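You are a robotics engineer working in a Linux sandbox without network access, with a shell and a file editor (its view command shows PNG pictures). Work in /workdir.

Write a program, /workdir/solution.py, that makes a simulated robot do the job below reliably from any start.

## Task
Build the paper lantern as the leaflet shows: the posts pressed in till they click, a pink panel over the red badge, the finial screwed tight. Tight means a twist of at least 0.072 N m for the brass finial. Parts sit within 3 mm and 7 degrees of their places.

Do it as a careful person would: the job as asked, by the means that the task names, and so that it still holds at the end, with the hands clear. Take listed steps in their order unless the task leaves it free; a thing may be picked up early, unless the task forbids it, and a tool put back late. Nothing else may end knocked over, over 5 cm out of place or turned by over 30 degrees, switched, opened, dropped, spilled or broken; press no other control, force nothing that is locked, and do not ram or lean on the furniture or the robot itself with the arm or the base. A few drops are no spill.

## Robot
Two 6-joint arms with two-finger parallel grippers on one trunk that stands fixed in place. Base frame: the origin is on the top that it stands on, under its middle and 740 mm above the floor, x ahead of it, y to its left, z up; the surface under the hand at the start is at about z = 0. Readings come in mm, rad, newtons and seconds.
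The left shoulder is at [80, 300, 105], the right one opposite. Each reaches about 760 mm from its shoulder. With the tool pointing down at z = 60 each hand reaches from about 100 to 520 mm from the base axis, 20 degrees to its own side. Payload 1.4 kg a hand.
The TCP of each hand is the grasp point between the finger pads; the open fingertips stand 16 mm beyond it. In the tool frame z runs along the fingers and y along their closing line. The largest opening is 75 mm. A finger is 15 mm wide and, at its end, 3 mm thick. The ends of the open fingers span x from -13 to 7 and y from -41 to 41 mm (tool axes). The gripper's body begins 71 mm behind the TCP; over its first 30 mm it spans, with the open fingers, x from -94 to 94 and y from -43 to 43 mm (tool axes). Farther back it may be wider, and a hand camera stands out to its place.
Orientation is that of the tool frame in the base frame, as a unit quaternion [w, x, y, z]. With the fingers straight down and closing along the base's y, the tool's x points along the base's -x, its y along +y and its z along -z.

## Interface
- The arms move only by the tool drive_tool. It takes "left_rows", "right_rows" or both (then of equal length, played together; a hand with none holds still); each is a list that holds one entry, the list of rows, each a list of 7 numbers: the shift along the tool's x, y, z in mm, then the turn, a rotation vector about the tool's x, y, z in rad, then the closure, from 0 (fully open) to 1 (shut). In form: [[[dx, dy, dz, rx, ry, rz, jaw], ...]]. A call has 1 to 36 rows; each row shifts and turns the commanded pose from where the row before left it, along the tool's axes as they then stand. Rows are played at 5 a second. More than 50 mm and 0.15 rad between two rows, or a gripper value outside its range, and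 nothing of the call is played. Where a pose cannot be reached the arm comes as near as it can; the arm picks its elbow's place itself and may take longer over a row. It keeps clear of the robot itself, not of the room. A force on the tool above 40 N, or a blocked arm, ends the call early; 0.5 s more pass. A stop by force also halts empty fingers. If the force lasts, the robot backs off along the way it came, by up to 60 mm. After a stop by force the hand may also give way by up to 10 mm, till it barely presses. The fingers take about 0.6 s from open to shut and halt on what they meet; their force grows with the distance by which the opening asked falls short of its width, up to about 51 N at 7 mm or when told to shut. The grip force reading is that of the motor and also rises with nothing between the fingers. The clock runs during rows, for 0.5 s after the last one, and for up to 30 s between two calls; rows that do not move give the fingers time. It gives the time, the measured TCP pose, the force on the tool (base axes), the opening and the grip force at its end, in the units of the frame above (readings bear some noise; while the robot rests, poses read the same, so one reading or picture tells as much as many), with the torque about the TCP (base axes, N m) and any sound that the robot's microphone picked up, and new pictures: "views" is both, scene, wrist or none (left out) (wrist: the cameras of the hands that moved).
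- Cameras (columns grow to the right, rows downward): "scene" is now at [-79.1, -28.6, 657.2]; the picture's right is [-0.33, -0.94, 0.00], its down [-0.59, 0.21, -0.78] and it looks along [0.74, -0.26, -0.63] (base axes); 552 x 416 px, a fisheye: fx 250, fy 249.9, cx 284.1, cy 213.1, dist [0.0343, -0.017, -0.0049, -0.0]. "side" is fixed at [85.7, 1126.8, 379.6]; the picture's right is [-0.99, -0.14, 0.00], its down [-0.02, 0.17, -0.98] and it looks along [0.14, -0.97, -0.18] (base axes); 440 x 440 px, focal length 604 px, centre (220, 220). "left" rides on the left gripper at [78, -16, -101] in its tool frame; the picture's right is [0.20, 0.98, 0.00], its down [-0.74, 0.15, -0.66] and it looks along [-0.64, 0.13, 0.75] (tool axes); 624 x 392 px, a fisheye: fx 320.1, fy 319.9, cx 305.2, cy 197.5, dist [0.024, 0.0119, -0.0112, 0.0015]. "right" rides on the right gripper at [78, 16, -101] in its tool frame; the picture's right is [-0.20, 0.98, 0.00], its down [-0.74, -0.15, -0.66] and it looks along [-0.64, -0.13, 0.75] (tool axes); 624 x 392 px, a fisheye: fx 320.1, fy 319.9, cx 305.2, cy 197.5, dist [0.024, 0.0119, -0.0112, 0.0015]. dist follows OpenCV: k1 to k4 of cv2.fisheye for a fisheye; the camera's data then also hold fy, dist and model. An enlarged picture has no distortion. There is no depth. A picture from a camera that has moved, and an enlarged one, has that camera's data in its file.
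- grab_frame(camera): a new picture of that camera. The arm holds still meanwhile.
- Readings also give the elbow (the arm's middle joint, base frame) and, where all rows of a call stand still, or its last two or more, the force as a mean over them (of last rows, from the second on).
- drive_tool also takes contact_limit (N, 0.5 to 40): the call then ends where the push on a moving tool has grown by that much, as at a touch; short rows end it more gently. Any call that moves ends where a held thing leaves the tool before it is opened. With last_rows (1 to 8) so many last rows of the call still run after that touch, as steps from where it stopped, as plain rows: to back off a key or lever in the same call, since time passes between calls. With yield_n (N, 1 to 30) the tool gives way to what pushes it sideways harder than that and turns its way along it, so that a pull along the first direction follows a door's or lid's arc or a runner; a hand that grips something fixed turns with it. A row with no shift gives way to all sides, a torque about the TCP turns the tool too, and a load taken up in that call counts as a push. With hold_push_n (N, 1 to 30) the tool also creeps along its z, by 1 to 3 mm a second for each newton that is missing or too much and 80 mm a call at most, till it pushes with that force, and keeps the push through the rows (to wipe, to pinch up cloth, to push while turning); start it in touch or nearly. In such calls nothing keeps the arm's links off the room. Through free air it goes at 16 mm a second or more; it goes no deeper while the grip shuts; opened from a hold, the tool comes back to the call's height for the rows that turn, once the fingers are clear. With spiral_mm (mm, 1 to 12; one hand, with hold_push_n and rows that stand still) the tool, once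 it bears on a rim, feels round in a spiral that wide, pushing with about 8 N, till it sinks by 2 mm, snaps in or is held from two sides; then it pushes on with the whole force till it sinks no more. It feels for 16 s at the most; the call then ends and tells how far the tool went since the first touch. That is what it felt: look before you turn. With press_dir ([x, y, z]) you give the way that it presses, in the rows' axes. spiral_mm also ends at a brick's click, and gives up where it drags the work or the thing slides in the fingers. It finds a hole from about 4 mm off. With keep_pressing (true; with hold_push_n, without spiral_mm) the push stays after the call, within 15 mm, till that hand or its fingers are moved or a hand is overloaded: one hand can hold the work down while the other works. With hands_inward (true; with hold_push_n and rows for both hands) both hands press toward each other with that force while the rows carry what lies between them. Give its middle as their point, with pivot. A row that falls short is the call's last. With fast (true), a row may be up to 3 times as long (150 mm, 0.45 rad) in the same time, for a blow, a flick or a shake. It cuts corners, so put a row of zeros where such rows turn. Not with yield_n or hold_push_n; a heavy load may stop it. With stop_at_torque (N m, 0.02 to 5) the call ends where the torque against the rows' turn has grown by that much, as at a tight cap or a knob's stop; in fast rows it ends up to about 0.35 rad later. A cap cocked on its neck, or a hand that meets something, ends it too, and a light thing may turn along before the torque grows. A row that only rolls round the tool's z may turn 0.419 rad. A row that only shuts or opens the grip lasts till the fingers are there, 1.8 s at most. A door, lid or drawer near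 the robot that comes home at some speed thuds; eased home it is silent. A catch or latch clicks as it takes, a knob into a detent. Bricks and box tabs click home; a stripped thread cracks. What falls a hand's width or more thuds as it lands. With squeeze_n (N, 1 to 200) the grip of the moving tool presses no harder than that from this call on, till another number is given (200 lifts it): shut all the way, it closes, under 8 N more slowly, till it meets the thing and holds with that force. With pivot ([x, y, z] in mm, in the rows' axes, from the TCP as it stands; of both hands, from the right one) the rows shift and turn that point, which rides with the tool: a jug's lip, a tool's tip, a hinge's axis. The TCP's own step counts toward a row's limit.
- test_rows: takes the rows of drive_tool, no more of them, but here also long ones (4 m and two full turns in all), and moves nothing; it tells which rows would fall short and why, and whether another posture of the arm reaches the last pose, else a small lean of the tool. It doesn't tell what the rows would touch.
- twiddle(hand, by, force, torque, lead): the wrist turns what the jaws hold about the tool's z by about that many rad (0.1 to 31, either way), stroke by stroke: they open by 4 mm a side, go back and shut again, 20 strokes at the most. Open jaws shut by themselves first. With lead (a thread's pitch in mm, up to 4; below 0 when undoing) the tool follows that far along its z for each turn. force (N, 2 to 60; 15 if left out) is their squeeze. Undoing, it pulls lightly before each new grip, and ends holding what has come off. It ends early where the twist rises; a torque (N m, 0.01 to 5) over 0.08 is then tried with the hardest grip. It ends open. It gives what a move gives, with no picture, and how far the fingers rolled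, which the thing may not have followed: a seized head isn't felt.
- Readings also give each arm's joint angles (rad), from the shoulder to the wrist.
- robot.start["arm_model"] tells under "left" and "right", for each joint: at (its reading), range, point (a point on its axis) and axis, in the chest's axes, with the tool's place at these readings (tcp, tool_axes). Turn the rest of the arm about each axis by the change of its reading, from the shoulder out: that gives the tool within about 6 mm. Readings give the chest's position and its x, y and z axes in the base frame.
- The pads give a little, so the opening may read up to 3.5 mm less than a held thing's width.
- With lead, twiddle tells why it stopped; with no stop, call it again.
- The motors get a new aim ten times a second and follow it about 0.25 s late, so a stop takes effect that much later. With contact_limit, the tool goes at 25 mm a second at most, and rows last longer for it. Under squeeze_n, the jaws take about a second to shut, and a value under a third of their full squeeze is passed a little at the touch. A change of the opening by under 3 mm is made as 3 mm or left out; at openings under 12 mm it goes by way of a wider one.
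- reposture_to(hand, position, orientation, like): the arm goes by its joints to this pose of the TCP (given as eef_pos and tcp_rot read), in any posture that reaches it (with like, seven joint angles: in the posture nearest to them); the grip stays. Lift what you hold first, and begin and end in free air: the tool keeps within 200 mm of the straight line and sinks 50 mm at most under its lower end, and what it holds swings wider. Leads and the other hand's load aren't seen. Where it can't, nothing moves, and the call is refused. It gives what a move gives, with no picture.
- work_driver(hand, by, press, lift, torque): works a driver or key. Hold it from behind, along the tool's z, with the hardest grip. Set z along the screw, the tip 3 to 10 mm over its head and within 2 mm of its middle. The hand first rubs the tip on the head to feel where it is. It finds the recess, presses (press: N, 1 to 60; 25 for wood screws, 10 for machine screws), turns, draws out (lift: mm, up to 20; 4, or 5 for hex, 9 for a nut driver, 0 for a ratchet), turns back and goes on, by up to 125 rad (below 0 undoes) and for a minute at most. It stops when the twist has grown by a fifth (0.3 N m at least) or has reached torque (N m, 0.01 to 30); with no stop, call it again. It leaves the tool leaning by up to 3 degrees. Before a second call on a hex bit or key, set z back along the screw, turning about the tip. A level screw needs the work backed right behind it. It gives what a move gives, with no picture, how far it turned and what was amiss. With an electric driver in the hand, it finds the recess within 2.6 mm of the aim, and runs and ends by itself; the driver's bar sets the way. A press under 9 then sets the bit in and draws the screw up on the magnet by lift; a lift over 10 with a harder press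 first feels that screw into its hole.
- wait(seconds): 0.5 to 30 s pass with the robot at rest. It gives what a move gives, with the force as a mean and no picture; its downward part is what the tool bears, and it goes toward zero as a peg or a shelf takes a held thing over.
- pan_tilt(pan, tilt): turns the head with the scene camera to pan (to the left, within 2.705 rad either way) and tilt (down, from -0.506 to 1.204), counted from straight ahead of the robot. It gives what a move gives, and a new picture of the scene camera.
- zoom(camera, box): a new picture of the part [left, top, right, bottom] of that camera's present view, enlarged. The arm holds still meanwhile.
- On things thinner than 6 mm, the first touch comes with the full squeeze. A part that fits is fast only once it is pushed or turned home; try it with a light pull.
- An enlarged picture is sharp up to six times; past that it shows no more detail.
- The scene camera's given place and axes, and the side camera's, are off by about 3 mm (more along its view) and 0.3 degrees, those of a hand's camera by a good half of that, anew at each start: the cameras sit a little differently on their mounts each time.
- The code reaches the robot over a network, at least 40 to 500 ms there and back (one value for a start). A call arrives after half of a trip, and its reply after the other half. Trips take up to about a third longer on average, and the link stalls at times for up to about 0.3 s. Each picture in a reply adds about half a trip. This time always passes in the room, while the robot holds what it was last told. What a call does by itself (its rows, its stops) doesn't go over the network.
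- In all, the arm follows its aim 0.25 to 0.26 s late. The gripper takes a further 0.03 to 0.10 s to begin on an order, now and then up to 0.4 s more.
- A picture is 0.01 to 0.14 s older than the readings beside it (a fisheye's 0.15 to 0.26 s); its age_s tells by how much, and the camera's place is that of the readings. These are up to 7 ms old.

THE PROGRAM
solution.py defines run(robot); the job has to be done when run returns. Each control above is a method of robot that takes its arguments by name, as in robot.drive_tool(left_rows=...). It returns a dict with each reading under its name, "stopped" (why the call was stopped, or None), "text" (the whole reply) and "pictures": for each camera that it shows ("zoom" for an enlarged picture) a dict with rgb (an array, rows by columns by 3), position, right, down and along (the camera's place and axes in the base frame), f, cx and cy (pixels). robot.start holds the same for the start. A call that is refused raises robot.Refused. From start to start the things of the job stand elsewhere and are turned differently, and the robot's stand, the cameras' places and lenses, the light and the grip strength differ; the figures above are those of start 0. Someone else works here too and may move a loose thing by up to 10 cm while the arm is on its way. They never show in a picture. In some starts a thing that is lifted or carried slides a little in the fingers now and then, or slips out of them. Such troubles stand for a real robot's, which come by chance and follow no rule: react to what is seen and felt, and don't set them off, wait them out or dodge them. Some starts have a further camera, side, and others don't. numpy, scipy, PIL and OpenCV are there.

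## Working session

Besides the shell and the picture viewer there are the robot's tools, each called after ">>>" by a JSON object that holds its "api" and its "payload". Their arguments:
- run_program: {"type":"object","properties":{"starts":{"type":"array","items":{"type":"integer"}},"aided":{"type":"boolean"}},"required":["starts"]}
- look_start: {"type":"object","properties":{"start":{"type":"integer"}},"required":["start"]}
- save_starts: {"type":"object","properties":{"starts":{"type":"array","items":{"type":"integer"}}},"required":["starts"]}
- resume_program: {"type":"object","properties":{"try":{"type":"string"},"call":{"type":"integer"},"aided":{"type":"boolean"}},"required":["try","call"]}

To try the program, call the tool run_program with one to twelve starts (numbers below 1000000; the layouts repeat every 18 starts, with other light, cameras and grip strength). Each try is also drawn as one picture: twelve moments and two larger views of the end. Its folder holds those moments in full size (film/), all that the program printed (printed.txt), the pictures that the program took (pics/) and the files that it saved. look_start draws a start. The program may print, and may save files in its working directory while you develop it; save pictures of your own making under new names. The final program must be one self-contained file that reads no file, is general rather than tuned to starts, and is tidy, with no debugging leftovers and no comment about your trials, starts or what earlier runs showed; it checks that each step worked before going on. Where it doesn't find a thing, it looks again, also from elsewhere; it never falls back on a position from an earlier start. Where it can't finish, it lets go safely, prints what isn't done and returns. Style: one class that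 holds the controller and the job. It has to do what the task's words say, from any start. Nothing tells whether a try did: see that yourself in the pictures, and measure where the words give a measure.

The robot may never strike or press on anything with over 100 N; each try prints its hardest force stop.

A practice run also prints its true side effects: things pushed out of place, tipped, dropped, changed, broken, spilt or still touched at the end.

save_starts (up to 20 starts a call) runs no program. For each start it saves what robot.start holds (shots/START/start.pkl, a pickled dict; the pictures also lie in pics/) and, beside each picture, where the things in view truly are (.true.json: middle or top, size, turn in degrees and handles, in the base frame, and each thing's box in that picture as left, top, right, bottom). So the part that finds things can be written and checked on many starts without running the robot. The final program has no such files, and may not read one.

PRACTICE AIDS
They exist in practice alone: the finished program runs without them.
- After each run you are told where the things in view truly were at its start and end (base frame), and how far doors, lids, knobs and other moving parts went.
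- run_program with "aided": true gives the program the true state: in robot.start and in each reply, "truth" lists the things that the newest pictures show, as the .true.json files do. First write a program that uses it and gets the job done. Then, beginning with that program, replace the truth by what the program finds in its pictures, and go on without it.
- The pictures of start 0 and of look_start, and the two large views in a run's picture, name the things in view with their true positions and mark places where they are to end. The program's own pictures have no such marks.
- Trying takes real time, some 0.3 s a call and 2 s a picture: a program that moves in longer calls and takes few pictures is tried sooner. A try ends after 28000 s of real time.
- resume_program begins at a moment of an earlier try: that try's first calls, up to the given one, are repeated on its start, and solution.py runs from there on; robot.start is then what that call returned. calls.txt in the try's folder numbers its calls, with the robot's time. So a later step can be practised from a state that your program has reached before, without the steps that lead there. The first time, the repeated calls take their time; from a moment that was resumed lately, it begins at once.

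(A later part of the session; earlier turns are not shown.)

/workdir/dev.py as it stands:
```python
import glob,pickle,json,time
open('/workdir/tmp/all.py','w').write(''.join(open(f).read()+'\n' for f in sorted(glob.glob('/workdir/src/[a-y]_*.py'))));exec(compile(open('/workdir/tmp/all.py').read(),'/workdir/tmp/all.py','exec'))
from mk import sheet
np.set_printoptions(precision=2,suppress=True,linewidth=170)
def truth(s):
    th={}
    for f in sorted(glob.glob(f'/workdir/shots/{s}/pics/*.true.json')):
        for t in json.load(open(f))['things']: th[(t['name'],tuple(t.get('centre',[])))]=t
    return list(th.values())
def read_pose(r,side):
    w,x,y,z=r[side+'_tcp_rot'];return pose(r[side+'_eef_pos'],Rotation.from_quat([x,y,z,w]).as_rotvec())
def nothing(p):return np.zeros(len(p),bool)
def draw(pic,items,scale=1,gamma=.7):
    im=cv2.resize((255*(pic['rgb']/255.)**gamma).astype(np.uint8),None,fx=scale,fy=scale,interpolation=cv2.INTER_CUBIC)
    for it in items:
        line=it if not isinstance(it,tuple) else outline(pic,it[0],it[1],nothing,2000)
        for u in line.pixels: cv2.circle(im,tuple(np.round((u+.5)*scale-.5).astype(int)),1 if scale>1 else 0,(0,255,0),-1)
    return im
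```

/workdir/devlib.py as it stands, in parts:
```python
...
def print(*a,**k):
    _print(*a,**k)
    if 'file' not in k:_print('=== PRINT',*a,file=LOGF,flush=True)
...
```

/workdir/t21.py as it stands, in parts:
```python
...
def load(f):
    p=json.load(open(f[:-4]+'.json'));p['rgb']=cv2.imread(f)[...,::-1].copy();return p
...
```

```bash
cd /workdir && cat src/l_finial.py src/m_job.py src/z_run.py; cat devlib.py; cat ex9.py full.py rs.sh
```

```text
    # ------------------------------------------------------------ the finial

    def plan_stand_up(self, part):
        """An arm, a grip on the lying finial and a pose over the spare place, most upright.

        If it cannot be set upright, it is laid there with its knob toward the arm.
        """
        hold, T = HOLDS[part.kind], self.where(part.name)
        back, up = raised(-hold.back), raised(hold.lift)
        G = np.array([raised(9) @ tool_turn(flip * np.pi, (-1) ** flip * tilt * DEG) @ raised(-8)
                      for tilt in range(44, 130, 4) for flip in (0, 1)])
        tips = np.repeat([0, 10, 20, 30, 90], 24)
        P = (pose(self.spare + UP) @ np.tile(turns(24), (5, 1, 1))
             @ pose((12, 0, 0)) @ spin(1, tips * DEG) @ pose((-12, 0, 0)))
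        slants = np.array([0, -7, 7, -14, 14])
        rolls = spin(2, np.arctan2(-T[2, 1], -T[2, 0]) + slants * DEG)
        picks = T @ rolls @ G[:, None] @ raised(0)
        picks[..., 2, 3] += abs(slants) * .3
        puts = P @ G[:, None]
        blocks, best = self.obstacles([part.name]), None

        def costs(arm, T, floor):
            Q = joints_for(arm.foot.local, np.stack([T, T @ back, up @ T], 1))
            cost, hand = self.strain(arm, Q).max(1), hand_balls(arm.side, 34)
            for k in np.argsort(cost)[:min(40, np.isfinite(cost).sum())]:
                bulk, tips = (self.clearance(arm, Q[k], balls, blocks + [ground(floor)], False).min()
                              for balls in (hand[:36], hand))
                yield (cost[k] + 3 * max(12 - bulk, 0) if bulk > 4 and tips > -1.5 else np.inf), k

        for arm in self.arms.values():
            toward = P[:, :2, 2] @ unit(arm.foot.local[:2, 3] - self.spare[:2])
            awkward = .5 * tips + (tips == 90) * (90 - 30 * toward)
            for g in range(len(G)):
                take, r = min(((cost + 1.5 * abs(slants[r]), r) for cost, r
                               in costs(arm, picks[g], self.foot_of(part))), default=(np.inf, 0))
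                if take < (best.cost if best else np.inf):
                    total, k = min(((take + cost + awkward[k], k) for cost, k
                                    in costs(arm, puts[g], self.spare)), default=(np.inf, 0))
                    if total < (best.cost if best else np.inf):
                        best = Record(cost=total, arm=arm, grip=inv(T) @ picks[g, r],
                                      goal=P[k] @ inv(rolls[r]))
        return best

    def foot_of(self, part):
        """The lowest point of a part."""
        corners = apply(self.where(part.name), np.concatenate(self.kinds[part.kind].shape.solids))
        return corners[corners[:, 2].argmin()]

    def stand_up(self, part):
        plan, hold = self.plan_stand_up(part), HOLDS[part.kind]
        if not plan:
            raise Setback(f'no arm can take the {part.name}')
        arm = plan.arm
        if not self.ready(arm, part):
            return
        self.pick(part, arm, plan.grip)
        T = plan.goal @ inv(part.local)
        self.travel(arm, self.reach(arm, raised(hold.lift) @ T))
        self.glide(arm, raised(4) @ T, step=4)
        self.settle(arm, self.reach(arm, raised(4) @ T), 2)
        for sink in (2, 4, 6):
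            if self.foot_of(part)[2] > self.spare[2] + .5:
                self.glide(arm, raised(-sink) @ T, step=2)
        self.lose(part)
        self.draw_back(arm, wider=10)
        if self.confirm(self.snap(arm.side), part.kind, self.spare * [1, 1, 0]):
            del self.lost[part.name]

    def on_rod(self, height):
        return apply(self.where('frame'), (0, 0, 62 - ROD_TOP + height))

    def round_rod(self, strokes, headings, height):
        """The postures that hold the finial at this height of the rod from these headings."""
        level, x, z, _ = HOLDS['finial'].spots[0]
        return joints_for(strokes.arm.foot.local, pose(self.on_rod(height + level))
                          @ tool_turn(np.asarray(headings), strokes.tilt * DEG) @ pose((-x, 0, -z)))

    def plan_strokes(self):
        """Arms and tilts of the tool, best first, with the headings they sweep clockwise."""
        blocks, plans = self.obstacles(['finial', 'roof', 'frame']), []
        for arm in self.arms.values():
            outward = np.arctan2(*(self.on_rod(0) - arm.foot.local[:3, 3])[1::-1])
            headings = outward + np.arange(60, -61, -5) * DEG
            for tilt in range(16, 49, 4):
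                plan = Record(arm=arm, tilt=tilt)
                Q = self.round_rod(plan, headings, ROD_TOP + HOVER)
                easy = self.room(arm, Q) > .045
                if easy.any():
                    easy[easy] = self.clearance(arm, Q[easy], hand_balls(arm.side, 40), blocks, False) > 8
                if easy.sum() > 8:
                    plan.cost = 300 / easy.sum() + .5 * tilt + .5 * self.strain(arm, Q[easy]).mean()
                    plan.headings = np.linspace(*headings[easy][[0, -1]], 2 + int(easy.sum() * .6))
                    plans.append(plan)
        return sorted(plans, key=lambda plan: plan.cost)

    def sight_finial(self, arm):
        """Measures the lantern and, closely, the finial on it."""
        self.doubt(self.parts['base'], [.3, .3, 0, 0, 0, .005], self.where('base'))
        self.doubt(self.parts['roof'], [.5, .5, 0, 0, 0, .01])
        self.look('scene', ['roof', 'base', 'frame'], 140)
        return self.look(arm.side, ['finial', 'roof'], 45)[0]

    def set_on_rod(self, arm, strokes):
        """Sets the held finial on the rod, and knows it by the height that it sinks to."""
        part, grip = arm.load, inv(arm.load.local)
        turn = strokes.headings[0] - heading(self.where('base')) - np.arctan2(grip[1, 2], grip[0, 2])
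        part.seat = pose(apply(inv(self.where('base')), self.on_rod(0)), (0, 0, turn))
        arm.aside = 5.5 * unit(grip[:2, 1])
        self.travel(arm, self.over_seat(arm, ROD_TOP + HOVER + 5))
        self.doubt(part, [1, .1, 1, .004, .03, .004])
        for aside in [arm.aside] + FEELING:
            if not self.sight_finial(arm):
                raise Setback('the finial has moved in the fingers')
            arm.aside = np.array(aside, float)
            self.line_up(arm, ROD_TOP + 4, .7 + .2 * length(arm.aside))
            self.lower(arm, 1)
            self.look(arm.side, ['roof', 'finial'])
            if length(arm.aside) > 5:
                self.rests_on('finial', 62, 'frame', level=1)
            elif self.height(part) < ROD_TOP - 1.1:
                return
            self.lower(arm, ROD_TOP + HOVER)
        raise Setback('the finial does not go on the rod')

    def stroke(self, strokes, height):
        """Turns the gripped finial by one stroke and lets go. Tells if it ran freely."""
        arm = strokes.arm
        try:
            self.follow(arm, self.round_rod(strokes, strokes.headings, height - 2), stop_at_torque=.09)
            return True
        except Setback:
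            return False
        finally:
            self.set_jaws(arm, 33)

    def grip_on_rod(self, strokes, start, height, squeeze):
        """Swings the open hand round the finial to a heading and grips it there."""
        arm = strokes.arm
        now = start + wrap(np.arctan2(*self.where(arm.side)[1::-1, 2]) - start)
        Q = self.round_rod(strokes, np.linspace(now, start, 2 + int(abs(start - now) / .13)), height + .5)
        self.follow(arm, Q)
        self.settle(arm, Q[-1], 1.3)
        if squeeze:
            self.set_jaws(arm, 0, squeeze_n=squeeze)
            if abs(arm.width - HOLDS['finial'].width) > 3:
                raise Setback('the finial is not in the fingers')

    def twist_at(self, strokes, heading, height):
        """Turns to this heading; returns the torque that the hand then reads round the rod."""
        arm = strokes.arm
        reply = self.follow(arm, self.round_rod(strokes, [heading], height), rest=2)
        lever = (self.where(arm.side)[:3, 3] - self.on_rod(0)) / 1000
        return reply[arm.side + '_wrist_torque'][2] + np.cross(lever, arm.force)[2]

    def tighten(self, strokes, height):
        """Turns in small steps till the twist, less that of the empty hand, is well over the mark."""
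        start, *headings = strokes.headings.mean() + np.arange(12, -13, -3) * DEG
        self.grip_on_rod(strokes, start, height, 0)
        idle = np.mean([self.twist_at(strokes, heading, height) for heading in headings[:6]][1:])
        for squeeze in (28, 38):
            self.grip_on_rod(strokes, start, height, squeeze)
            twists = [0]
            for heading in headings:
                twists.append(self.twist_at(strokes, heading, height - 3) - idle)
                if min(twists[-2:]) > 1.5 * TIGHT:
                    break
            self.set_jaws(strokes.arm, 33)
            if min(twists[-2:]) > 1.5 * TIGHT or max(twists) < TIGHT:
                return max(twists) > TIGHT
        return False

    def screw_down(self, strokes):
        """Works the finial down the rod from the open hand that stands round it, till it is tight."""
        arm, part = strokes.arm, self.parts['finial']
        fall = PITCH * abs(strokes.headings[0] - strokes.headings[-1]) / (2 * np.pi)
        for count in range(int(1.6 * ROD_TOP / fall)):
            if count % 4 == 0:
                self.doubt(part, [.3, .3, .7, .005, .005, 0])
                if self.sight_finial(arm) is False:
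                    raise Setback('the finial is not on the rod')
            height = max(self.height(part), 0)
            self.grip_on_rod(strokes, strokes.headings[0], height, 18)
            if self.stroke(strokes, height) and self.height(part) > -.6:
                part.local = part.local @ raised(-fall)
            elif height < 2 and self.tighten(strokes, 0):
                part.local[2, 3] = part.seat[2, 3]
                return
        raise Setback('the finial does not get tight')

    def fit_finial(self):
        """Takes the next step with the finial: stands it up, takes it, sets it on or screws it down."""
        part, hold = self.parts['finial'], HOLDS['finial']
        if part.parent is None and lean(self.where('finial')) > .5:
            return self.stand_up(part)
        if part.parent is None:
            for self.strokes in self.plan_strokes():
                plan = self.plan(part, pose(self.on_rod(0)), [self.strokes.arm.side], [self.strokes.tilt] * 3)
                if plan:
                    return self.ready(plan.arm, part) and self.pick(part, plan.arm, plan.grip)
            raise Setback('no arm can put the finial on the rod')
        strokes, arm = self.strokes, self.strokes.arm
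        if arm.load:
            self.set_on_rod(arm, strokes)
            arm.load = None
            self.attach(part, 'base', part.seat @ raised(self.height(part)), [.3, .3, .5, .01, .01, .02])
            self.stroke(strokes, self.height(part) - 1)
        else:
            T = tool_at(arm.foot.local, self.round_rod(strokes, strokes.headings[0], self.height(part)))
            arm.jaw = 1 - hold.opening / 75
            self.travel(arm, self.reach(arm, T @ raised(-hold.back)))
            self.sight_finial(arm)
            arm.hold = hold
            self.glide(arm, T)
        self.screw_down(strokes)
        self.tight = True

    # ------------------------------------------------------------ the job

    def open_seats(self, sort):
        taken = [part.seat[:3, 3] for part in self.parts.values() if part.parent == 'base']
        return [seat for seat in dict(STEPS)[sort]
                if not any(length(seat[:3, 3] - place) < 1 for place in taken)]

    def choose(self, sort):
        """The open seat that is hardest to reach, with the best part and plan for it."""
        loose = [part for part in self.parts.values() if part.sort == sort and part.parent != 'base']
        seats, choices = self.open_seats(sort), []
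        for part in loose:
            if part.parent is None and part.seat is not None and length(self.off_seat(part)[:2]) < 10:
                loose, seats = [part], [part.seat]
        for seat in seats:
            plans = [(self.plan(part, self.where('base') @ seat), part) for part in loose]
            plans = [(plan, part, seat @ plan.turn) for plan, part in plans if plan]
            if plans:
                choices.append(min(plans, key=lambda choice: choice[0].cost))
        if not choices:
            raise Setback(f'no arm can put a {sort} in its place')
        return max(choices, key=lambda choice: choice[0].cost)

    def ready(self, arm, part):
        """Clears the way for an arm. Tells if it knows its errors; if not, it learns them now."""
        self.make_way(arm, part.name, 'base')
        if arm.calibrated:
            return True
        self.calibrate(arm)
        return False

    def fit_next(self, sort):
        for arm in self.arms.values():
            if arm.load:
                return self.place(arm)
        if sort == 'pink panel' and not self.badge_seen:
            return self.seek_badge()
        plan, part, seat = self.choose(sort)
        if self.ready(plan.arm, part):
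            part.seat, part.let_go = seat, plan.let_go
            self.pick(part, plan.arm, plan.grip)

    def recover(self):
        """Frees the empty hands and looks for what is lost."""
        for arm in self.arms.values():
            if arm.hold and not arm.load:
                self.draw_back(arm)
        for name, place in list(self.lost.items()):
            self.find_again(self.nodes[name], place)
            del self.lost[name]

    def persist(self, step, done):
        """Repeats a step till it is done, through some setbacks."""
        setbacks = 0
        while self.lost or not done():
            try:
                self.recover()
                if not done():
                    step()
            except Setback as setback:
                print(setback)
                setbacks += setback.weight
                if setbacks > 7:
                    raise

    def build(self):
        self.persist(self.survey, lambda: not self.unseen())
        for sort, _ in STEPS:
            self.persist(lambda: self.fit_next(sort), lambda: not self.open_seats(sort))
        self.persist(self.fit_finial, lambda: self.tight)

    def stand_clear(self, arm):
        if arm.load:
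            self.put_back(arm)
        if arm.hold:
            self.draw_back(arm)
        if 'base' in self.parts:
            self.make_way(self.other(arm), 'base')

    def run(self):
        try:
            self.build()
            print('The lantern is built.')
        except Setback as setback:
            print('The lantern is not finished:', setback)
        for arm in self.arms.values():
            try:
                self.stand_clear(arm)
            except Setback as setback:
                print(setback)
def run(robot):
    LanternBuilder(robot).run()
import pickle,glob,json,time,traceback,os
np.set_printoptions(precision=2,suppress=True,linewidth=200)
NAMES={'lantern base':'base','lantern panel':'panel','battery tea light':'light','top frame':'frame','lantern roof':'roof','lantern post':'post','brass finial':'finial'}
LOGF=open('log.txt','w')
def say(*a):print(*a,file=LOGF,flush=True)
def vals(a):return ' '.join('%.1f'%v for v in a)
def g6(d):return vals(d[:3])+' | '+vals(d[3:]/DEG)
LIMIT=[1100]
class Proxy:
    def __init__(s,robot,calls=0):s.r=robot;s.start=robot.start;s.Refused=robot.Refused;s.calls=calls;s.log=[];s.clock=0;s.truth=[];s.pics=0
    def __getattr__(s,n):
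        f=getattr(s.r,n)
        def g(**k):
            if s.calls>=LIMIT[0]:raise RuntimeError('call limit')
            r=f(**k);s.calls+=1;s.clock=r.get('clock',s.clock);s.last=r;s.pics+=len(r.get('pictures',{}))
            if r.get('truth'):s.truth=r['truth']
            s.log.append((s.calls,n,k,{a:b for a,b in r.items() if a not in('pictures','truth')}))
            extra=[l for l in r['text'].split('\n') if any(w in l.lower() for w in('sound','heard','stop','click','thud','crack','short','microph'))]
            if extra:say('   #%d'%s.calls,n,extra)
            return r
        return g
class Dev(LanternBuilder):
    def tag(s):return '#%d t%.0f'%(s.robot.calls,s.robot.clock)
    def measure(s,picture,name,*a,**k):
        before=s.relation(picture['node'],name)[0];global LASTFIT;LASTFIT=None;t0=time.process_time()
        r=super().measure(picture,name,*a,**k);f=LASTFIT
        if f:
            say('  ',s.tag(),'see',picture['node'],name,r,'sc %.2f sh %d su %.0f'%(f.score,f.shown,f.surprise),'d',g6(gap(before,s.relation(picture['node'],name)[0])),'cpu %.2f'%(time.process_time()-t0))
            if 'draw' not in picture:picture['draw']=(255*(picture['rgb']/255.)**.7).astype(np.uint8)
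            for u in f.line.pixels[::2]:cv2.circle(picture['draw'],tuple(np.round(u).astype(int)),0,(0,255,0) if r else (255,0,0),-1)
            cv2.imwrite('fit_%03d%s.jpg'%(s.robot.calls,picture['node'][0]),picture['draw'][...,::-1],[1,92])
        return r
    def follow(s,arm,Q,*a,**k):
        r=super().follow(arm,Q,*a,**k)
        say('  ',s.tag(),arm.side[0],'move',len(Q),'at',vals(s.where(arm.side)[:3,3]),'qerr',vals((s.posture(arm)-Q[-1])*1e3),'way',arm.way.astype(int),'trim',vals(arm.trim*1e3),'off',vals(s.where(arm.side)[:3,3]-tool_at(arm.foot.local,Q[-1])[:3,3]),'F',vals(arm.force),'w',arm.width)
        return r
    def lower(s,arm,*a,**k):
        super().lower(arm,*a,**k);s.note('   lower',a,'rel',g6(gap(s.seat_of(arm.load),s.where(arm.load.name))))
    def line_up(s,arm,*a,**k):
        super().line_up(arm,*a,**k);s.note('   lined',arm.aside,'rel',g6(gap(s.seat_of(arm.load),s.where(arm.load.name))))
    def slot_in(s,arm,*a):
        r=super().slot_in(arm,*a);s.note('   SLOT',r,'rel',g6(s.off_seat(arm.load)));return r
    def measure_movable(s,pics,part,*a):
        before=part.local;r=super().measure_movable(pics,part,*a);d=gap(before,part.local)
        if length(d[:3])>2 or length(d[3:])>.025:s.note('=== MOVED',part.name,g6(d))
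        return r
    def sight_finial(s,arm):
        r=super().sight_finial(arm);s.note('   sighted',r,'rel',g6(gap(s.seat_of(s.parts['finial']),s.where('finial'))));s.versus('finial');return r
    def stroke(s,st,h):
        r=super().stroke(st,h);s.note('   STROKE',r,'h %.2f'%h,s.yaws(st) if h<.8 else '');return r
    def yaws(s,st):
        if not s.robot.truth:return ''
        s.robot.grab_frame(camera=st.arm.side);return [(t['name'][-5:],t['yaw'],t['tilt'],t['centre'][2]) for t in s.robot.truth if t['name'] in('lantern base','lantern roof','brass finial')]
    def twist_at(s,st,hd,h):
        r=super().twist_at(st,hd,h);s.note('   TWIST %.3f'%r,'w',st.arm.width,'hd %.0f'%(hd/DEG),'g',s.robot.last[st.arm.side+'_grasp_force'],s.yaws(st) if st.arm.width<28 else '');return r
    def rests_on(s,name,*a,**k):
        before=s.where(name);super().rests_on(name,*a,**k);s.note('   rests',name,a,g6(gap(before,s.where(name))))
    def sight_load(s,arm):
        r=super().sight_load(arm);s.note('   sighted',r,'rel',g6(gap(s.seat_of(arm.load),s.where(arm.load.name))));s.versus(arm.load.name);return r
    def pick(s,part,arm,grip,*a,**k):
        s.note('=== pick',part.name,arm.side,'tilt %.0f'%(np.arccos(-grip[2,2])/DEG),'z %.0f'%grip[2,3]);return super().pick(part,arm,grip,*a,**k)
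    def lose(s,part):
        s.note('=== LOSE',part.name);s.versus(part.name);super().lose(part)
    def recover(s):
        if s.lost:s.checkpoint('lost%d'%s.robot.calls)
        super().recover()
    def place(s,arm,*a,**k):
        part=arm.load;s.note('=== place',part.name);super().place(arm,*a,**k)
        s.note('placed',part.name,g6(gap(part.seat,part.local)));s.versus(part.name);s.checkpoint(part.name.replace(' ',''))
    def note(s,*a):say(s.tag(),*a)
    def versus(s,name):
        k=s.parts[name].kind;m=s.middle(name);c=[t for t in s.robot.truth if NAMES.get(t['name'])==k]
        if c:
            t=min(c,key=lambda t:length(t['centre']-m));say('   truth',name,t['centre'],t['yaw'],t['tilt'],'est',vals(m),'%.1f %.1f'%(heading(s.where(name))/DEG,lean(s.where(name))/DEG))
    def checkpoint(s,tag):
        r=s.robot;s.robot=None;pickle.dump((r.calls,s.__dict__),open('ck_%s.pkl'%tag,'wb'));s.robot=r;s.note('checkpoint',tag,'call',r.calls)
    def fit_loose(s,picture,kind,place):
        f=super().fit_loose(picture,kind,place)
        s.note('   loose',kind,picture['node'],'f%d'%picture['f'],vals(place),f and 'merit %.2f score %.2f share %.2f at %s lean %.0f'%(f.merit,f.score,f.share,vals(f.T[:3,3]),lean(f.T)/DEG));return f
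_fo=fit_outline
def fit_outline(*a,**k):
    global LASTFIT
    LASTFIT=_fo(*a,**k);return LASTFIT
_print=print
def print(*a,**k):
    _print(*a,**k)
    if 'file' not in k:_print('=== PRINT',*a,file=LOGF,flush=True)
def begin(robot,ck=None):
    if not ck:return Dev(Proxy(robot))
    calls,d=pickle.load(open(ck,'rb'));b=Dev.__new__(Dev);b.__dict__.update(d);b.robot=Proxy(robot,calls);b.kinds=make_kinds()
    return b
def guarded(b,f):
    t0=time.time()
    try:f(b)
    except Exception:say(traceback.format_exc());print(traceback.format_exc()[-400:])
    pickle.dump(b.robot.log,open('log.pkl','wb'));b.checkpoint('end');print('calls',b.robot.calls,'pics',b.robot.pics,'clock',b.robot.clock,'real %.0f'%(time.time()-t0))
LIMIT[0]=950
def job(b):
    b.build();print('built')
    st=b.strokes;arm=st.arm
    for sq in (10,18,28,50):
        b.note('TEST squeeze',sq)
        start,*hs=st.headings.mean()+np.arange(15,-16,-5)*DEG
        b.grip_on_rod(st,start,0,sq)
        for h in hs:
            b.twist_at(st,h,-1)
            if 'crack' in b.heard:break
        b.set_jaws(arm,33);b.note('TEST open',b.yaws(st))
        if 'crack' in b.heard:print('CRACK');break
def run(robot):guarded(begin(robot),job)
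LIMIT[0]=800
def run(robot):guarded(begin(robot),lambda b:b.run())
#!/bin/bash
# rs.sh RUN CK LIMIT [expr]: builds a resume tail
cat > /workdir/tmp/tail.py <<P
LIMIT[0]=$3
def run(robot):guarded(begin(robot,'/workdir/runs/$1/ck_$2.pkl'),lambda b:${4:-b.run()})
P
/workdir/build.sh tmp/tail.py
grep "checkpoint $2 " /workdir/runs/$1/log.txt
```

```bash
cd /workdir && ls runs/ | tail -20; grep -E "STROKE|TWIST|TEST|heard" runs/029_start10/log.txt | tail -75 | cut -c1-220
```

```text
018_start1
019_start1
020_start1
021_start0
022_start3
023_start0
023_start2
023_start4
024_start0
025_start4
025_start5
026_start0
026_start4
027_start40
028_start40
028_start44
029_start10
029_start11
029_start7
029_start9
#565 t1050    TWIST 0.076 w 32.8 hd 52 g 0.0 
#566 t1051    TWIST 0.108 w 32.8 hd 49 g 0.1 
#567 t1052    TWIST 0.107 w 32.8 hd 46 g 0.4 
#568 t1054    TWIST 0.084 w 32.8 hd 43 g 0.1 
#569 t1055    TWIST 0.077 w 32.8 hd 40 g 0.1 
#570 t1056    TWIST 0.043 w 32.8 hd 37 g 0.0 
#576 t1063    TWIST 0.135 w 22.8 hd 52 g 23.5 [(' base', -96.0, 0, 13.0), (' roof', -6.0, 0, 167.0), ('inial', -67.0, 0, 207.0)]
#578 t1064    TWIST 0.093 w 22.8 hd 49 g 23.2 [(' base', -96.0, 0, 13.0), (' roof', -6.0, 0, 167.0), ('inial', -69.0, 0, 207.0)]
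#580 t1065    TWIST 0.117 w 22.8 hd 46 g 23.0 [(' base', -96.0, 0, 13.0), (' roof', -6.0, 0, 167.0), ('inial', -72.0, 0, 207.0)]
#582 t1067    TWIST 0.095 w 22.8 hd 43 g 23.5 [(' base', -96.0, 0, 13.0), (' roof', -6.0, 0, 167.0), ('inial', -75.0, 0, 207.0)]
#584 t1068    TWIST 0.069 w 22.8 hd 40 g 23.5 [(' base', -96.0, 0, 13.0), (' roof', -6.0, 0, 167.0), ('inial', -78.0, 0, 207.0)]
#586 t1070    TWIST 0.099 w 22.8 hd 37 g 23.2 [(' base', -96.0, 0, 13.0), (' roof', -6.0, 0, 167.0), ('inial', -81.0, 0, 207.0)]
#588 t1071    TWIST 0.129 w 22.6 hd 34 g 29.8 [(' base', -96.0, 0, 13.0), (' roof', -7.0, 0, 167.0), ('inial', -83.0, 0, 207.0)]
#590 t1073    TWIST 0.185 w 22.6 hd 31 g 29.4 [(' base', -96.0, 0, 13.0), (' roof', -7.0, 0, 167.0), ('inial', -86.0, 0, 207.0)]
#597 t1081    TWIST 0.120 w 22.8 hd 52 g 34.2 [(' base', -96.0, 0, 13.0), (' roof', -6.0, 0, 167.0), ('inial', -88.0, 0, 207.0)]
#599 t1082    TWIST 0.122 w 22.8 hd 49 g 34.6 [(' base', -96.0, 0, 13.0), (' roof', -6.0, 0, 167.0), ('inial', -91.0, 0, 207.0)]
#601 t1084    TWIST 0.097 w 22.8 hd 46 g 34.9 [(' base', -96.0, 0, 13.0), (' roof', -6.0, 0, 167.0), ('inial', -94.0, 0, 207.0)]
#603 t1085    TWIST 0.166 w 22.8 hd 43 g 34.8 [(' base', -96.0, 0, 13.0), (' roof', -7.0, 0, 167.0), ('inial', -96.0, 0, 207.0)]
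#605 t1086    TWIST 0.117 w 22.8 hd 40 g 35.0 [(' base', -96.0, 0, 13.0), (' roof', -7.0, 0, 167.0), ('inial', -100.0, 0, 207.0)]
#607 t1088    TWIST 0.186 w 22.8 hd 37 g 34.7 [(' base', -96.0, 0, 13.0), (' roof', -7.0, 0, 167.0), ('inial', -102.0, 0, 207.0)]
#609 t1089    TWIST 0.150 w 22.8 hd 34 g 34.5 [(' base', -96.0, 0, 13.0), (' roof', -7.0, 0, 167.0), ('inial', -105.0, 0, 207.0)]
#611 t1090    TWIST 0.264 w 23.0 hd 31 g 35.3 [(' base', -96.0, 0, 13.0), (' roof', -7.0, 0, 167.0), ('inial', -107.0, 0, 207.0)]
#620 t1100    STROKE False h 0.00 [(' base', -96.0, 0, 13.0), (' roof', -6.0, 0, 167.0), ('inial', -118.0, 0, 207.0)]
#625 t1106    TWIST 0.054 w 33.0 hd 52 g 0.1 
#626 t1107    TWIST 0.088 w 33.0 hd 49 g 0.1 
#627 t1108    TWIST 0.083 w 33.0 hd 46 g 0.0 
#628 t1109    TWIST 0.079 w 33.0 hd 43 g 0.1 
#629 t1110    TWIST 0.059 w 33.0 hd 40 g 0.0 
#630 t1112    TWIST 0.052 w 33.0 hd 37 g 0.1 
#636 t1118    TWIST 0.116 w 23.2 hd 52 g 23.3 [(' base', -96.0, 0, 13.0), (' roof', -7.0, 0, 167.0), ('inial', -121.0, 0, 207.0)]
#638 t1120    TWIST 0.183 w 23.2 hd 49 g 23.6 [(' base', -96.0, 0, 13.0), (' roof', -7.0, 0, 167.0), ('inial', -124.0, 0, 207.0)]
#640 t1121    TWIST 0.110 w 23.2 hd 46 g 23.2 [(' base', -96.0, 0, 13.0), (' roof', -7.0, 0, 167.0), ('inial', -127.0, 0, 207.0)]
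#642 t1122    TWIST 0.099 w 23.2 hd 43 g 23.2 [(' base', -96.0, 0, 13.0), (' roof', -7.0, 0, 166.0), ('inial', -130.0, 0, 207.0)]
#644 t1124    TWIST 0.121 w 23.2 hd 40 g 23.1 [(' base', -96.0, 0, 13.0), (' roof', -7.0, 0, 166.0), ('inial', -133.0, 0, 207.0)]
#646 t1125    TWIST 0.093 w 23.2 hd 37 g 23.6 [(' base', -96.0, 0, 13.0), (' roof', -7.0, 0, 166.0), ('inial', -136.0, 0, 207.0)]
#648 t1126    TWIST 0.110 w 23.2 hd 34 g 23.1 [(' base', -96.0, 0, 13.0), (' roof', -7.0, 0, 167.0), ('inial', -139.0, 0, 207.0)]
#650 t1128    TWIST 0.130 w 23.2 hd 31 g 23.3 [(' base', -96.0, 0, 13.0), (' roof', -7.0, 0, 167.0), ('inial', -142.0, 0, 207.0)]
#657 t1136    TWIST 0.151 w 22.6 hd 52 g 35.0 [(' base', -96.0, 0, 13.0), (' roof', -7.0, 0, 167.0), ('inial', -143.0, 0, 207.0)]
#659 t1137    TWIST 0.112 w 22.6 hd 49 g 34.7 [(' base', -96.0, 0, 13.0), (' roof', -7.0, 0, 166.0), ('inial', -146.0, 0, 207.0)]
#661 t1138    TWIST 0.160 w 22.6 hd 46 g 34.4 [(' base', -96.0, 0, 13.0), (' roof', -7.0, 0, 166.0), ('inial', -149.0, 0, 207.0)]
#663 t1140    TWIST 0.169 w 22.6 hd 43 g 34.9 [(' base', -96.0, 0, 13.0), (' roof', -7.0, 0, 166.0), ('inial', -152.0, 0, 207.0)]
#665 t1141    TWIST 0.212 w 22.6 hd 40 g 34.6 [(' base', -96.0, 0, 13.0), (' roof', -7.0, 0, 166.0), ('inial', -154.0, 0, 207.0)]
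#667 t1143    TWIST 0.292 w 22.6 hd 37 g 35.5 [(' base', -96.0, 0, 13.0), (' roof', -8.0, 0, 166.0), ('inial', -155.0, 0, 207.0)]
#668 t1144 TEST squeeze 10
#672 t1148    TWIST 0.165 w 23.0 hd 53 g 12.1 [(' base', -96.0, 0, 13.0), (' roof', -8.0, 0, 167.0), ('inial', -155.0, 0, 207.0)]
#674 t1150    TWIST 0.174 w 23.0 hd 48 g 13.0 [(' base', -96.0, 0, 13.0), (' roof', -8.0, 0, 167.0), ('inial', -155.0, 0, 207.0)]
#676 t1151    TWIST 0.191 w 22.8 hd 43 g 12.2 [(' base', -96.0, 0, 13.0), (' roof', -8.0, 0, 167.0), ('inial', -155.0, 0, 207.0)]
#678 t1153    TWIST 0.209 w 23.0 hd 38 g 12.6 [(' base', -96.0, 0, 13.0), (' roof', -8.0, 0, 167.0), ('inial', -155.0, 0, 207.0)]
#680 t1154    TWIST 0.250 w 23.2 hd 33 g 13.6 [(' base', -96.0, 0, 13.0), (' roof', -8.0, 0, 167.0), ('inial', -155.0, 0, 207.0)]
#682 t1156    TWIST 0.269 w 23.4 hd 28 g 11.4 [(' base', -96.0, 0, 13.0), (' roof', -8.0, 0, 167.0), ('inial', -155.0, 0, 207.0)]
#684 t1157 TEST open [(' base', -96.0, 0, 13.0), (' roof', -8.0, 0, 167.0), ('inial', -155.0, 0, 207.0)]
#684 t1157 TEST squeeze 18
#688 t1163    TWIST 0.133 w 23.0 hd 53 g 17.2 [(' base', -96.0, 0, 13.0), (' roof', -8.0, 0, 166.0), ('inial', -155.0, 0, 207.0)]
#690 t1164    TWIST 0.225 w 22.8 hd 48 g 16.0 [(' base', -96.0, 0, 13.0), (' roof', -8.0, 0, 166.0), ('inial', -157.0, 0, 207.0)]
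#692 t1165    TWIST 0.241 w 22.8 hd 43 g 16.2 [(' base', -96.0, 0, 13.0), (' roof', -8.0, 0, 166.0), ('inial', -161.0, 0, 207.0)]
#694 t1167    TWIST 0.187 w 22.8 hd 38 g 16.3 [(' base', -96.0, 0, 13.0), (' roof', -8.0, 0, 166.0), ('inial', -165.0, 0, 207.0)]
#696 t1168    TWIST 0.223 w 22.8 hd 33 g 16.5 [(' base', -96.0, 0, 13.0), (' roof', -8.0, 0, 166.0), ('inial', -166.0, 0, 207.0)]
#698 t1170    TWIST 0.170 w 22.8 hd 28 g 17.0 [(' base', -96.0, 0, 13.0), (' roof', -8.0, 0, 167.0), ('inial', -167.0, 0, 207.0)]
#700 t1171 TEST open [(' base', -96.0, 0, 13.0), (' roof', -8.0, 0, 166.0), ('inial', -166.0, 0, 207.0)]
#700 t1171 TEST squeeze 28
#704 t1176    TWIST 0.210 w 23.2 hd 53 g 29.5 [(' base', -96.0, 0, 13.0), (' roof', -8.0, 0, 167.0), ('inial', -167.0, 0, 207.0)]
#706 t1178    TWIST 0.200 w 22.8 hd 48 g 28.4 [(' base', -96.0, 0, 13.0), (' roof', -8.0, 0, 167.0), ('inial', -167.0, 0, 207.0)]
#708 t1179    TWIST 0.198 w 22.8 hd 43 g 27.2 [(' base', -96.0, 0, 13.0), (' roof', -8.0, 0, 167.0), ('inial', -167.0, 0, 207.0)]
#710 t1181    TWIST 0.220 w 22.6 hd 38 g 26.7 [(' base', -96.0, 0, 13.0), (' roof', -8.0, 0, 167.0), ('inial', -168.0, 0, 207.0)]
#712 t1182    TWIST 0.286 w 22.8 hd 33 g 27.5 [(' base', -97.0, 0, 13.0), (' roof', -9.0, 0, 167.0), ('inial', -170.0, 0, 207.0)]
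#714 t1183    TWIST 0.396 w 22.8 hd 28 g 27.9 [(' base', -101.0, 0, 13.0), (' roof', -13.0, 0, 167.0), ('inial', -174.0, 0, 207.0)]
#716 t1185 TEST open [(' base', -101.0, 0, 13.0), (' roof', -13.0, 0, 167.0), ('inial', -174.0, 0, 207.0)]
#716 t1185 TEST squeeze 50
#720 t1189    TWIST 0.271 w 22.8 hd 53 g 47.0 [(' base', -103.0, 0, 13.0), (' roof', -14.0, 0, 167.0), ('inial', -175.0, 0, 207.0)]
#722 t1190    TWIST 0.395 w 22.8 hd 48 g 47.1 [(' base', -106.0, 0, 13.0), (' roof', -17.0, 0, 167.0), ('inial', -179.0, 0, 207.0)]
#724 t1192    TWIST 0.335 w 22.8 hd 43 g 47.8 [(' base', -110.0, 0, 13.0), (' roof', -22.0, 0, 167.0), ('inial', 176.0, 0, 207.0)]
#726 t1193    TWIST 0.383 w 22.8 hd 38 g 47.4 [(' base', -115.0, 0, 13.0), (' roof', -26.0, 0, 167.0), ('inial', 171.0, 0, 207.0)]
#728 t1195    TWIST 0.354 w 22.8 hd 33 g 47.3 [(' base', -119.0, 0, 13.0), (' roof', -31.0, 0, 167.0), ('inial', 166.0, 0, 207.0)]
#730 t1196    TWIST 0.344 w 22.8 hd 28 g 47.4 [(' base', -124.0, 0, 13.0), (' roof', -35.0, 0, 167.0), ('inial', 162.0, 0, 207.0)]
#732 t1197 TEST open [(' base', -124.0, 0, 13.0), (' roof', -35.0, 0, 166.0), ('inial', 162.0, 0, 207.0)]
```

```bash
cd /workdir && cat t21.py t24.py t26.py tmp/ed.py
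```

```text
exec(open('dev.py').read())
def load(f):
    p=json.load(open(f[:-4]+'.json'));p['rgb']=cv2.imread(f)[...,::-1].copy();return p
def pic_calls(run):
    L=pickle.load(open(f'runs/{run}/log.pkl','rb'))
    files=sorted((f for f in glob.glob(f'runs/{run}/pics/*.png') if not f.split('/')[-1].startswith('000')),key=lambda f:int(f.split('/')[-1].split('_')[0]))
    calls=[n for n,name,k,r in L if name in('zoom','grab_frame','pan_tilt')]
    assert len(files)==len(calls),(len(files),len(calls))
    return dict(zip(calls,files))
class U(pickle.Unpickler):
    def find_class(s,m,n):
        return globals()[n] if n in globals() and m not in('builtins',) and 'numpy' not in m and m!='types' else super().find_class(m,n)
def restore(f):
    calls,d=U(open(f,'rb')).load();b=LanternBuilder.__new__(LanternBuilder);b.__dict__.update(d);b.kinds=make_kinds();return b
exec(open('t21.py').read())
_fo=fit_outline
def fit_outline(p,S,T,sp,h,n):
    f=_fo(p,S,T,sp,h,n)
    if f and V:
        W=C@f.T;print('    hyp sc %.2f mer %.2f'%(f.score,f.merit),W[:3,3],'lean %.0f az %.0f'%(lean(W)/DEG,np.arctan2(W[1,2],W[0,2])/DEG))
    return f
for run,calls,kind,place,V in (('029_start11',(334,336,),'finial',(370,-502,0),1),('029_start9',(10,26),'base',(287,227,0),0),('029_start9',(12,28),'kit',(400,523,0),0)):
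    b=LanternBuilder(Record(start=pickle.load(open('shots/%s/start.pkl'%run.split('start')[1],'rb'))));P=pic_calls(run)
    b.hider=lambda *a:nothing
    for c in calls:
        p={**load(P[c]),'node':'scene'};b.recall(p);C=b.where('scene')
        f=b.fit_loose(p,kind,np.array(place,float))
        if f:print(run,c,'merit %.2f score %.2f'%(f.merit,f.score),f.T[:3,3],lean(f.T)/DEG)
exec(open('t21.py').read())
P=pic_calls('029_start11');K=make_kinds()['finial'].shape;rows=[]
for c in (336,338):
    p=load(P[c]);C=camera_pose(p);best=None
    for az in (-40,-27,-15):
      for l in (85,95):
        W=pose((370,-502,20))@spin(2,az*DEG)@spin(1,l*DEG)@raised(-15)
        f=fit_outline(suited(p,'finial'),K,inv(C)@W,np.diag([8,8,8,.1,.1,.001])**2,nothing,6)
        if not best or f.score>best.score:best=f
    W=C@best.T;print(best.score,apply(W,(0,0,15)),lean(W)/DEG,np.arctan2(W[1,2],W[0,2])/DEG)
    u=best.line.pixels.mean(0).astype(int);S=5;r=45
    v=suited(p,'finial')['smooth'];vv=np.clip((v+[50,0,0])*[4,7,0],0,255).astype(np.uint8)
    crop=lambda im:im[S*(u[1]-r):S*(u[1]+r),S*(u[0]-r):S*(u[0]+r),::-1]
    rows.append(np.hstack([crop(draw(p,[],S,.8)),crop(draw(p,[(K,best.T)],S,.8)),crop(cv2.resize(vv,None,fx=S,fy=S))]))
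cv2.imwrite('tmp/m.png',np.vstack(rows))
def sub(p,a,b):
    p='/workdir/'+p;s=open(p).read();assert s.count(a)==1,(p,s.count(a),a);open(p,'w').write(s.replace(a,b))
def cut(p,a,b,new):
    """replace from marker a up to (not including) marker b (None = end)"""
    p='/workdir/'+p;s=open(p).read();i=s.index(a);j=s.index(b,i) if b else len(s);open(p,'w').write(s[:i]+new+s[j:])
```

```bash
cd /workdir && ls runs/029_start10 | grep -v -E "^fit_|^ck_" ; cat runs/029_start10/printed.txt | tail; python - <<'E'
import pickle
L=pickle.load(open('/workdir/runs/029_start10/log.pkl','rb'))
for n,name,k,r in L:
    if n in (619,620,666,667):print(n,name,{a:(b if 'rows' not in a else len(b[0])) for a,b in k.items()},r['text'][:900],'\n')
E
grep -E "STROKE" runs/029_start10/log.txt | cut -c1-200
```

```text
calls.txt
film
film.png
log.pkl
log.txt
pics
printed.txt
solution.py
built
calls 732 pics 214 clock 1197.4 real 2136
619 drive_tool {'right_rows': 2} clock: 1099.6
left_eef_pos: [429.4, 245.5, 265.4]
left_tcp_rot: [0.289, 0.083, 0.953, -0.019]
left_contact_force: [-0.7, -0.4, -0.7]
left_mean force: [-1.12, 0.26, -1.13]
left_wrist_torque: [0.01, 0.03, -0.01]
left_width: 23.6
left_grasp_force: 0.1
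left_joint angles: [0.148, 0.14, 0.0, 1.161, 1.253, 1.569, -0.024]
left_elbow: [116.0, 291.9, 365.9]
right_eef_pos: [323.9, -62.7, 202.2]
right_tcp_rot: [0.166, -0.598, 0.774, 0.123]
right_contact_force: [0.0, 0.8, -0.5]
right_mean force: [-0.03, -0.22, -0.31]
right_wrist_torque: [-0.01, -0.02, -0.04]
right_width: 33.0
right_grasp_force: 0.2
right_joint angles: [0.691, 0.176, 0.0, 1.325, 1.292, 1.339, -0.583]
right_elbow: [111.0, -258.0, 365.0]
right joints allow a turn about the tool's z of: [2.793, -1.396]
chest position: [0.0, 0.1, 104.9]
chest axes: [[1.0, 0.0, 0.0], [0.0, 1.0, 0.0], [0.0, 0.0, 1.0]]
head pan, tilt: [-0.272, 0.983] 

620 grab_frame {'camera': 'right'} taken 

666 drive_tool {'right_rows': 3} clock: 1142.7
left_eef_pos: [429.4, 245.3, 266.0]
left_tcp_rot: [0.289, 0.083, 0.953, -0.019]
left_contact_force: [-0.1, 0.2, 0.9]
left_mean force: [-0.22, 0.18, -0.64]
left_wrist_torque: [-0.01, -0.04, -0.02]
left_width: 23.6
left_grasp_force: 0.0
left_joint angles: [0.148, 0.14, 0.0, 1.159, 1.255, 1.569, -0.024]
left_elbow: [116.0, 291.9, 365.9]
right_eef_pos: [320.3, -63.1, 203.2]
right_tcp_rot: [0.215, -0.324, 0.921, 0.038]
right_contact_force: [-0.3, -3.0, 1.2]
right_mean force: [0.15, -2.24, 2.21]
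right_wrist_torque: [-0.05, 0.0, 0.28]
right_width: 22.6
right_grasp_force: 35.5
right_joint angles: [0.782, 0.117, 0.0, 1.403, 1.196, 1.684, 0.08]
right_elbow: [96.0, -264.1, 367.0]
right joints allow a turn about the tool's z of: [1.92, -2.269]
chest position: [0.0, 0.1, 104.9]
chest axes: [[1.0, 0.0, 0.0], [0.0, 1.0, 0.0], [0.0, 0.0, 1.0]]
head pan, tilt: [-0.272, 0.983] 

667 grab_frame {'camera': 'right'} taken 

#397 t714    STROKE True h 4.92 
#405 t728    STROKE True h 5.38 
#409 t740    STROKE True h 5.13 
#413 t751    STROKE True h 4.88 
#418 t764    STROKE True h 4.63 
#427 t778    STROKE True h 4.09 
#431 t790    STROKE True h 3.84 
#435 t802    STROKE True h 3.59 
#439 t815    STROKE True h 3.34 
#447 t828    STROKE True h 3.04 
#452 t842    STROKE True h 2.79 
#458 t854    STROKE True h 2.54 
#462 t865    STROKE True h 2.29 
#469 t879    STROKE True h 1.83 
#474 t891    STROKE True h 1.58 
#479 t902    STROKE True h 1.33 
#483 t916    STROKE True h 1.08 
#492 t930    STROKE True h 0.76 [(' base', -96.0, 0, 13.0), (' roof', -6.0, 0, 167.0), ('inial', 150.0, 0, 209.0)]
#497 t940    STROKE False h 0.51 [(' base', -96.0, 0, 13.0), (' roof', -6.0, 0, 167.0), ('inial', 113.0, 0, 209.0)]
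#532 t980    STROKE True h 0.51 [(' base', -96.0, 0, 13.0), (' roof', -6.0, 0, 167.0), ('inial', 0.0, 0, 208.0)]
#538 t992    STROKE True h 0.26 [(' base', -96.0, 0, 13.0), (' roof', -6.0, 0, 167.0), ('inial', -89.0, 0, 208.0)]
#546 t1007    STROKE True h 0.00 [(' base', -96.0, 0, 13.0), (' roof', -6.0, 0, 167.0), ('inial', -178.0, 0, 208.0)]
#551 t1020    STROKE True h 0.00 [(' base', -96.0, 0, 13.0), (' roof', -6.0, 0, 167.0), ('inial', 93.0, 0, 207.0)]
#556 t1032    STROKE True h 0.00 [(' base', -96.0, 0, 13.0), (' roof', -6.0, 0, 167.0), ('inial', 4.0, 0, 207.0)]
#562 t1045    STROKE True h 0.00 [(' base', -96.0, 0, 13.0), (' roof', -7.0, 0, 167.0), ('inial', -66.0, 0, 207.0)]
#620 t1100    STROKE False h 0.00 [(' base', -96.0, 0, 13.0), (' roof', -6.0, 0, 167.0), ('inial', -118.0, 0, 207.0)]
```

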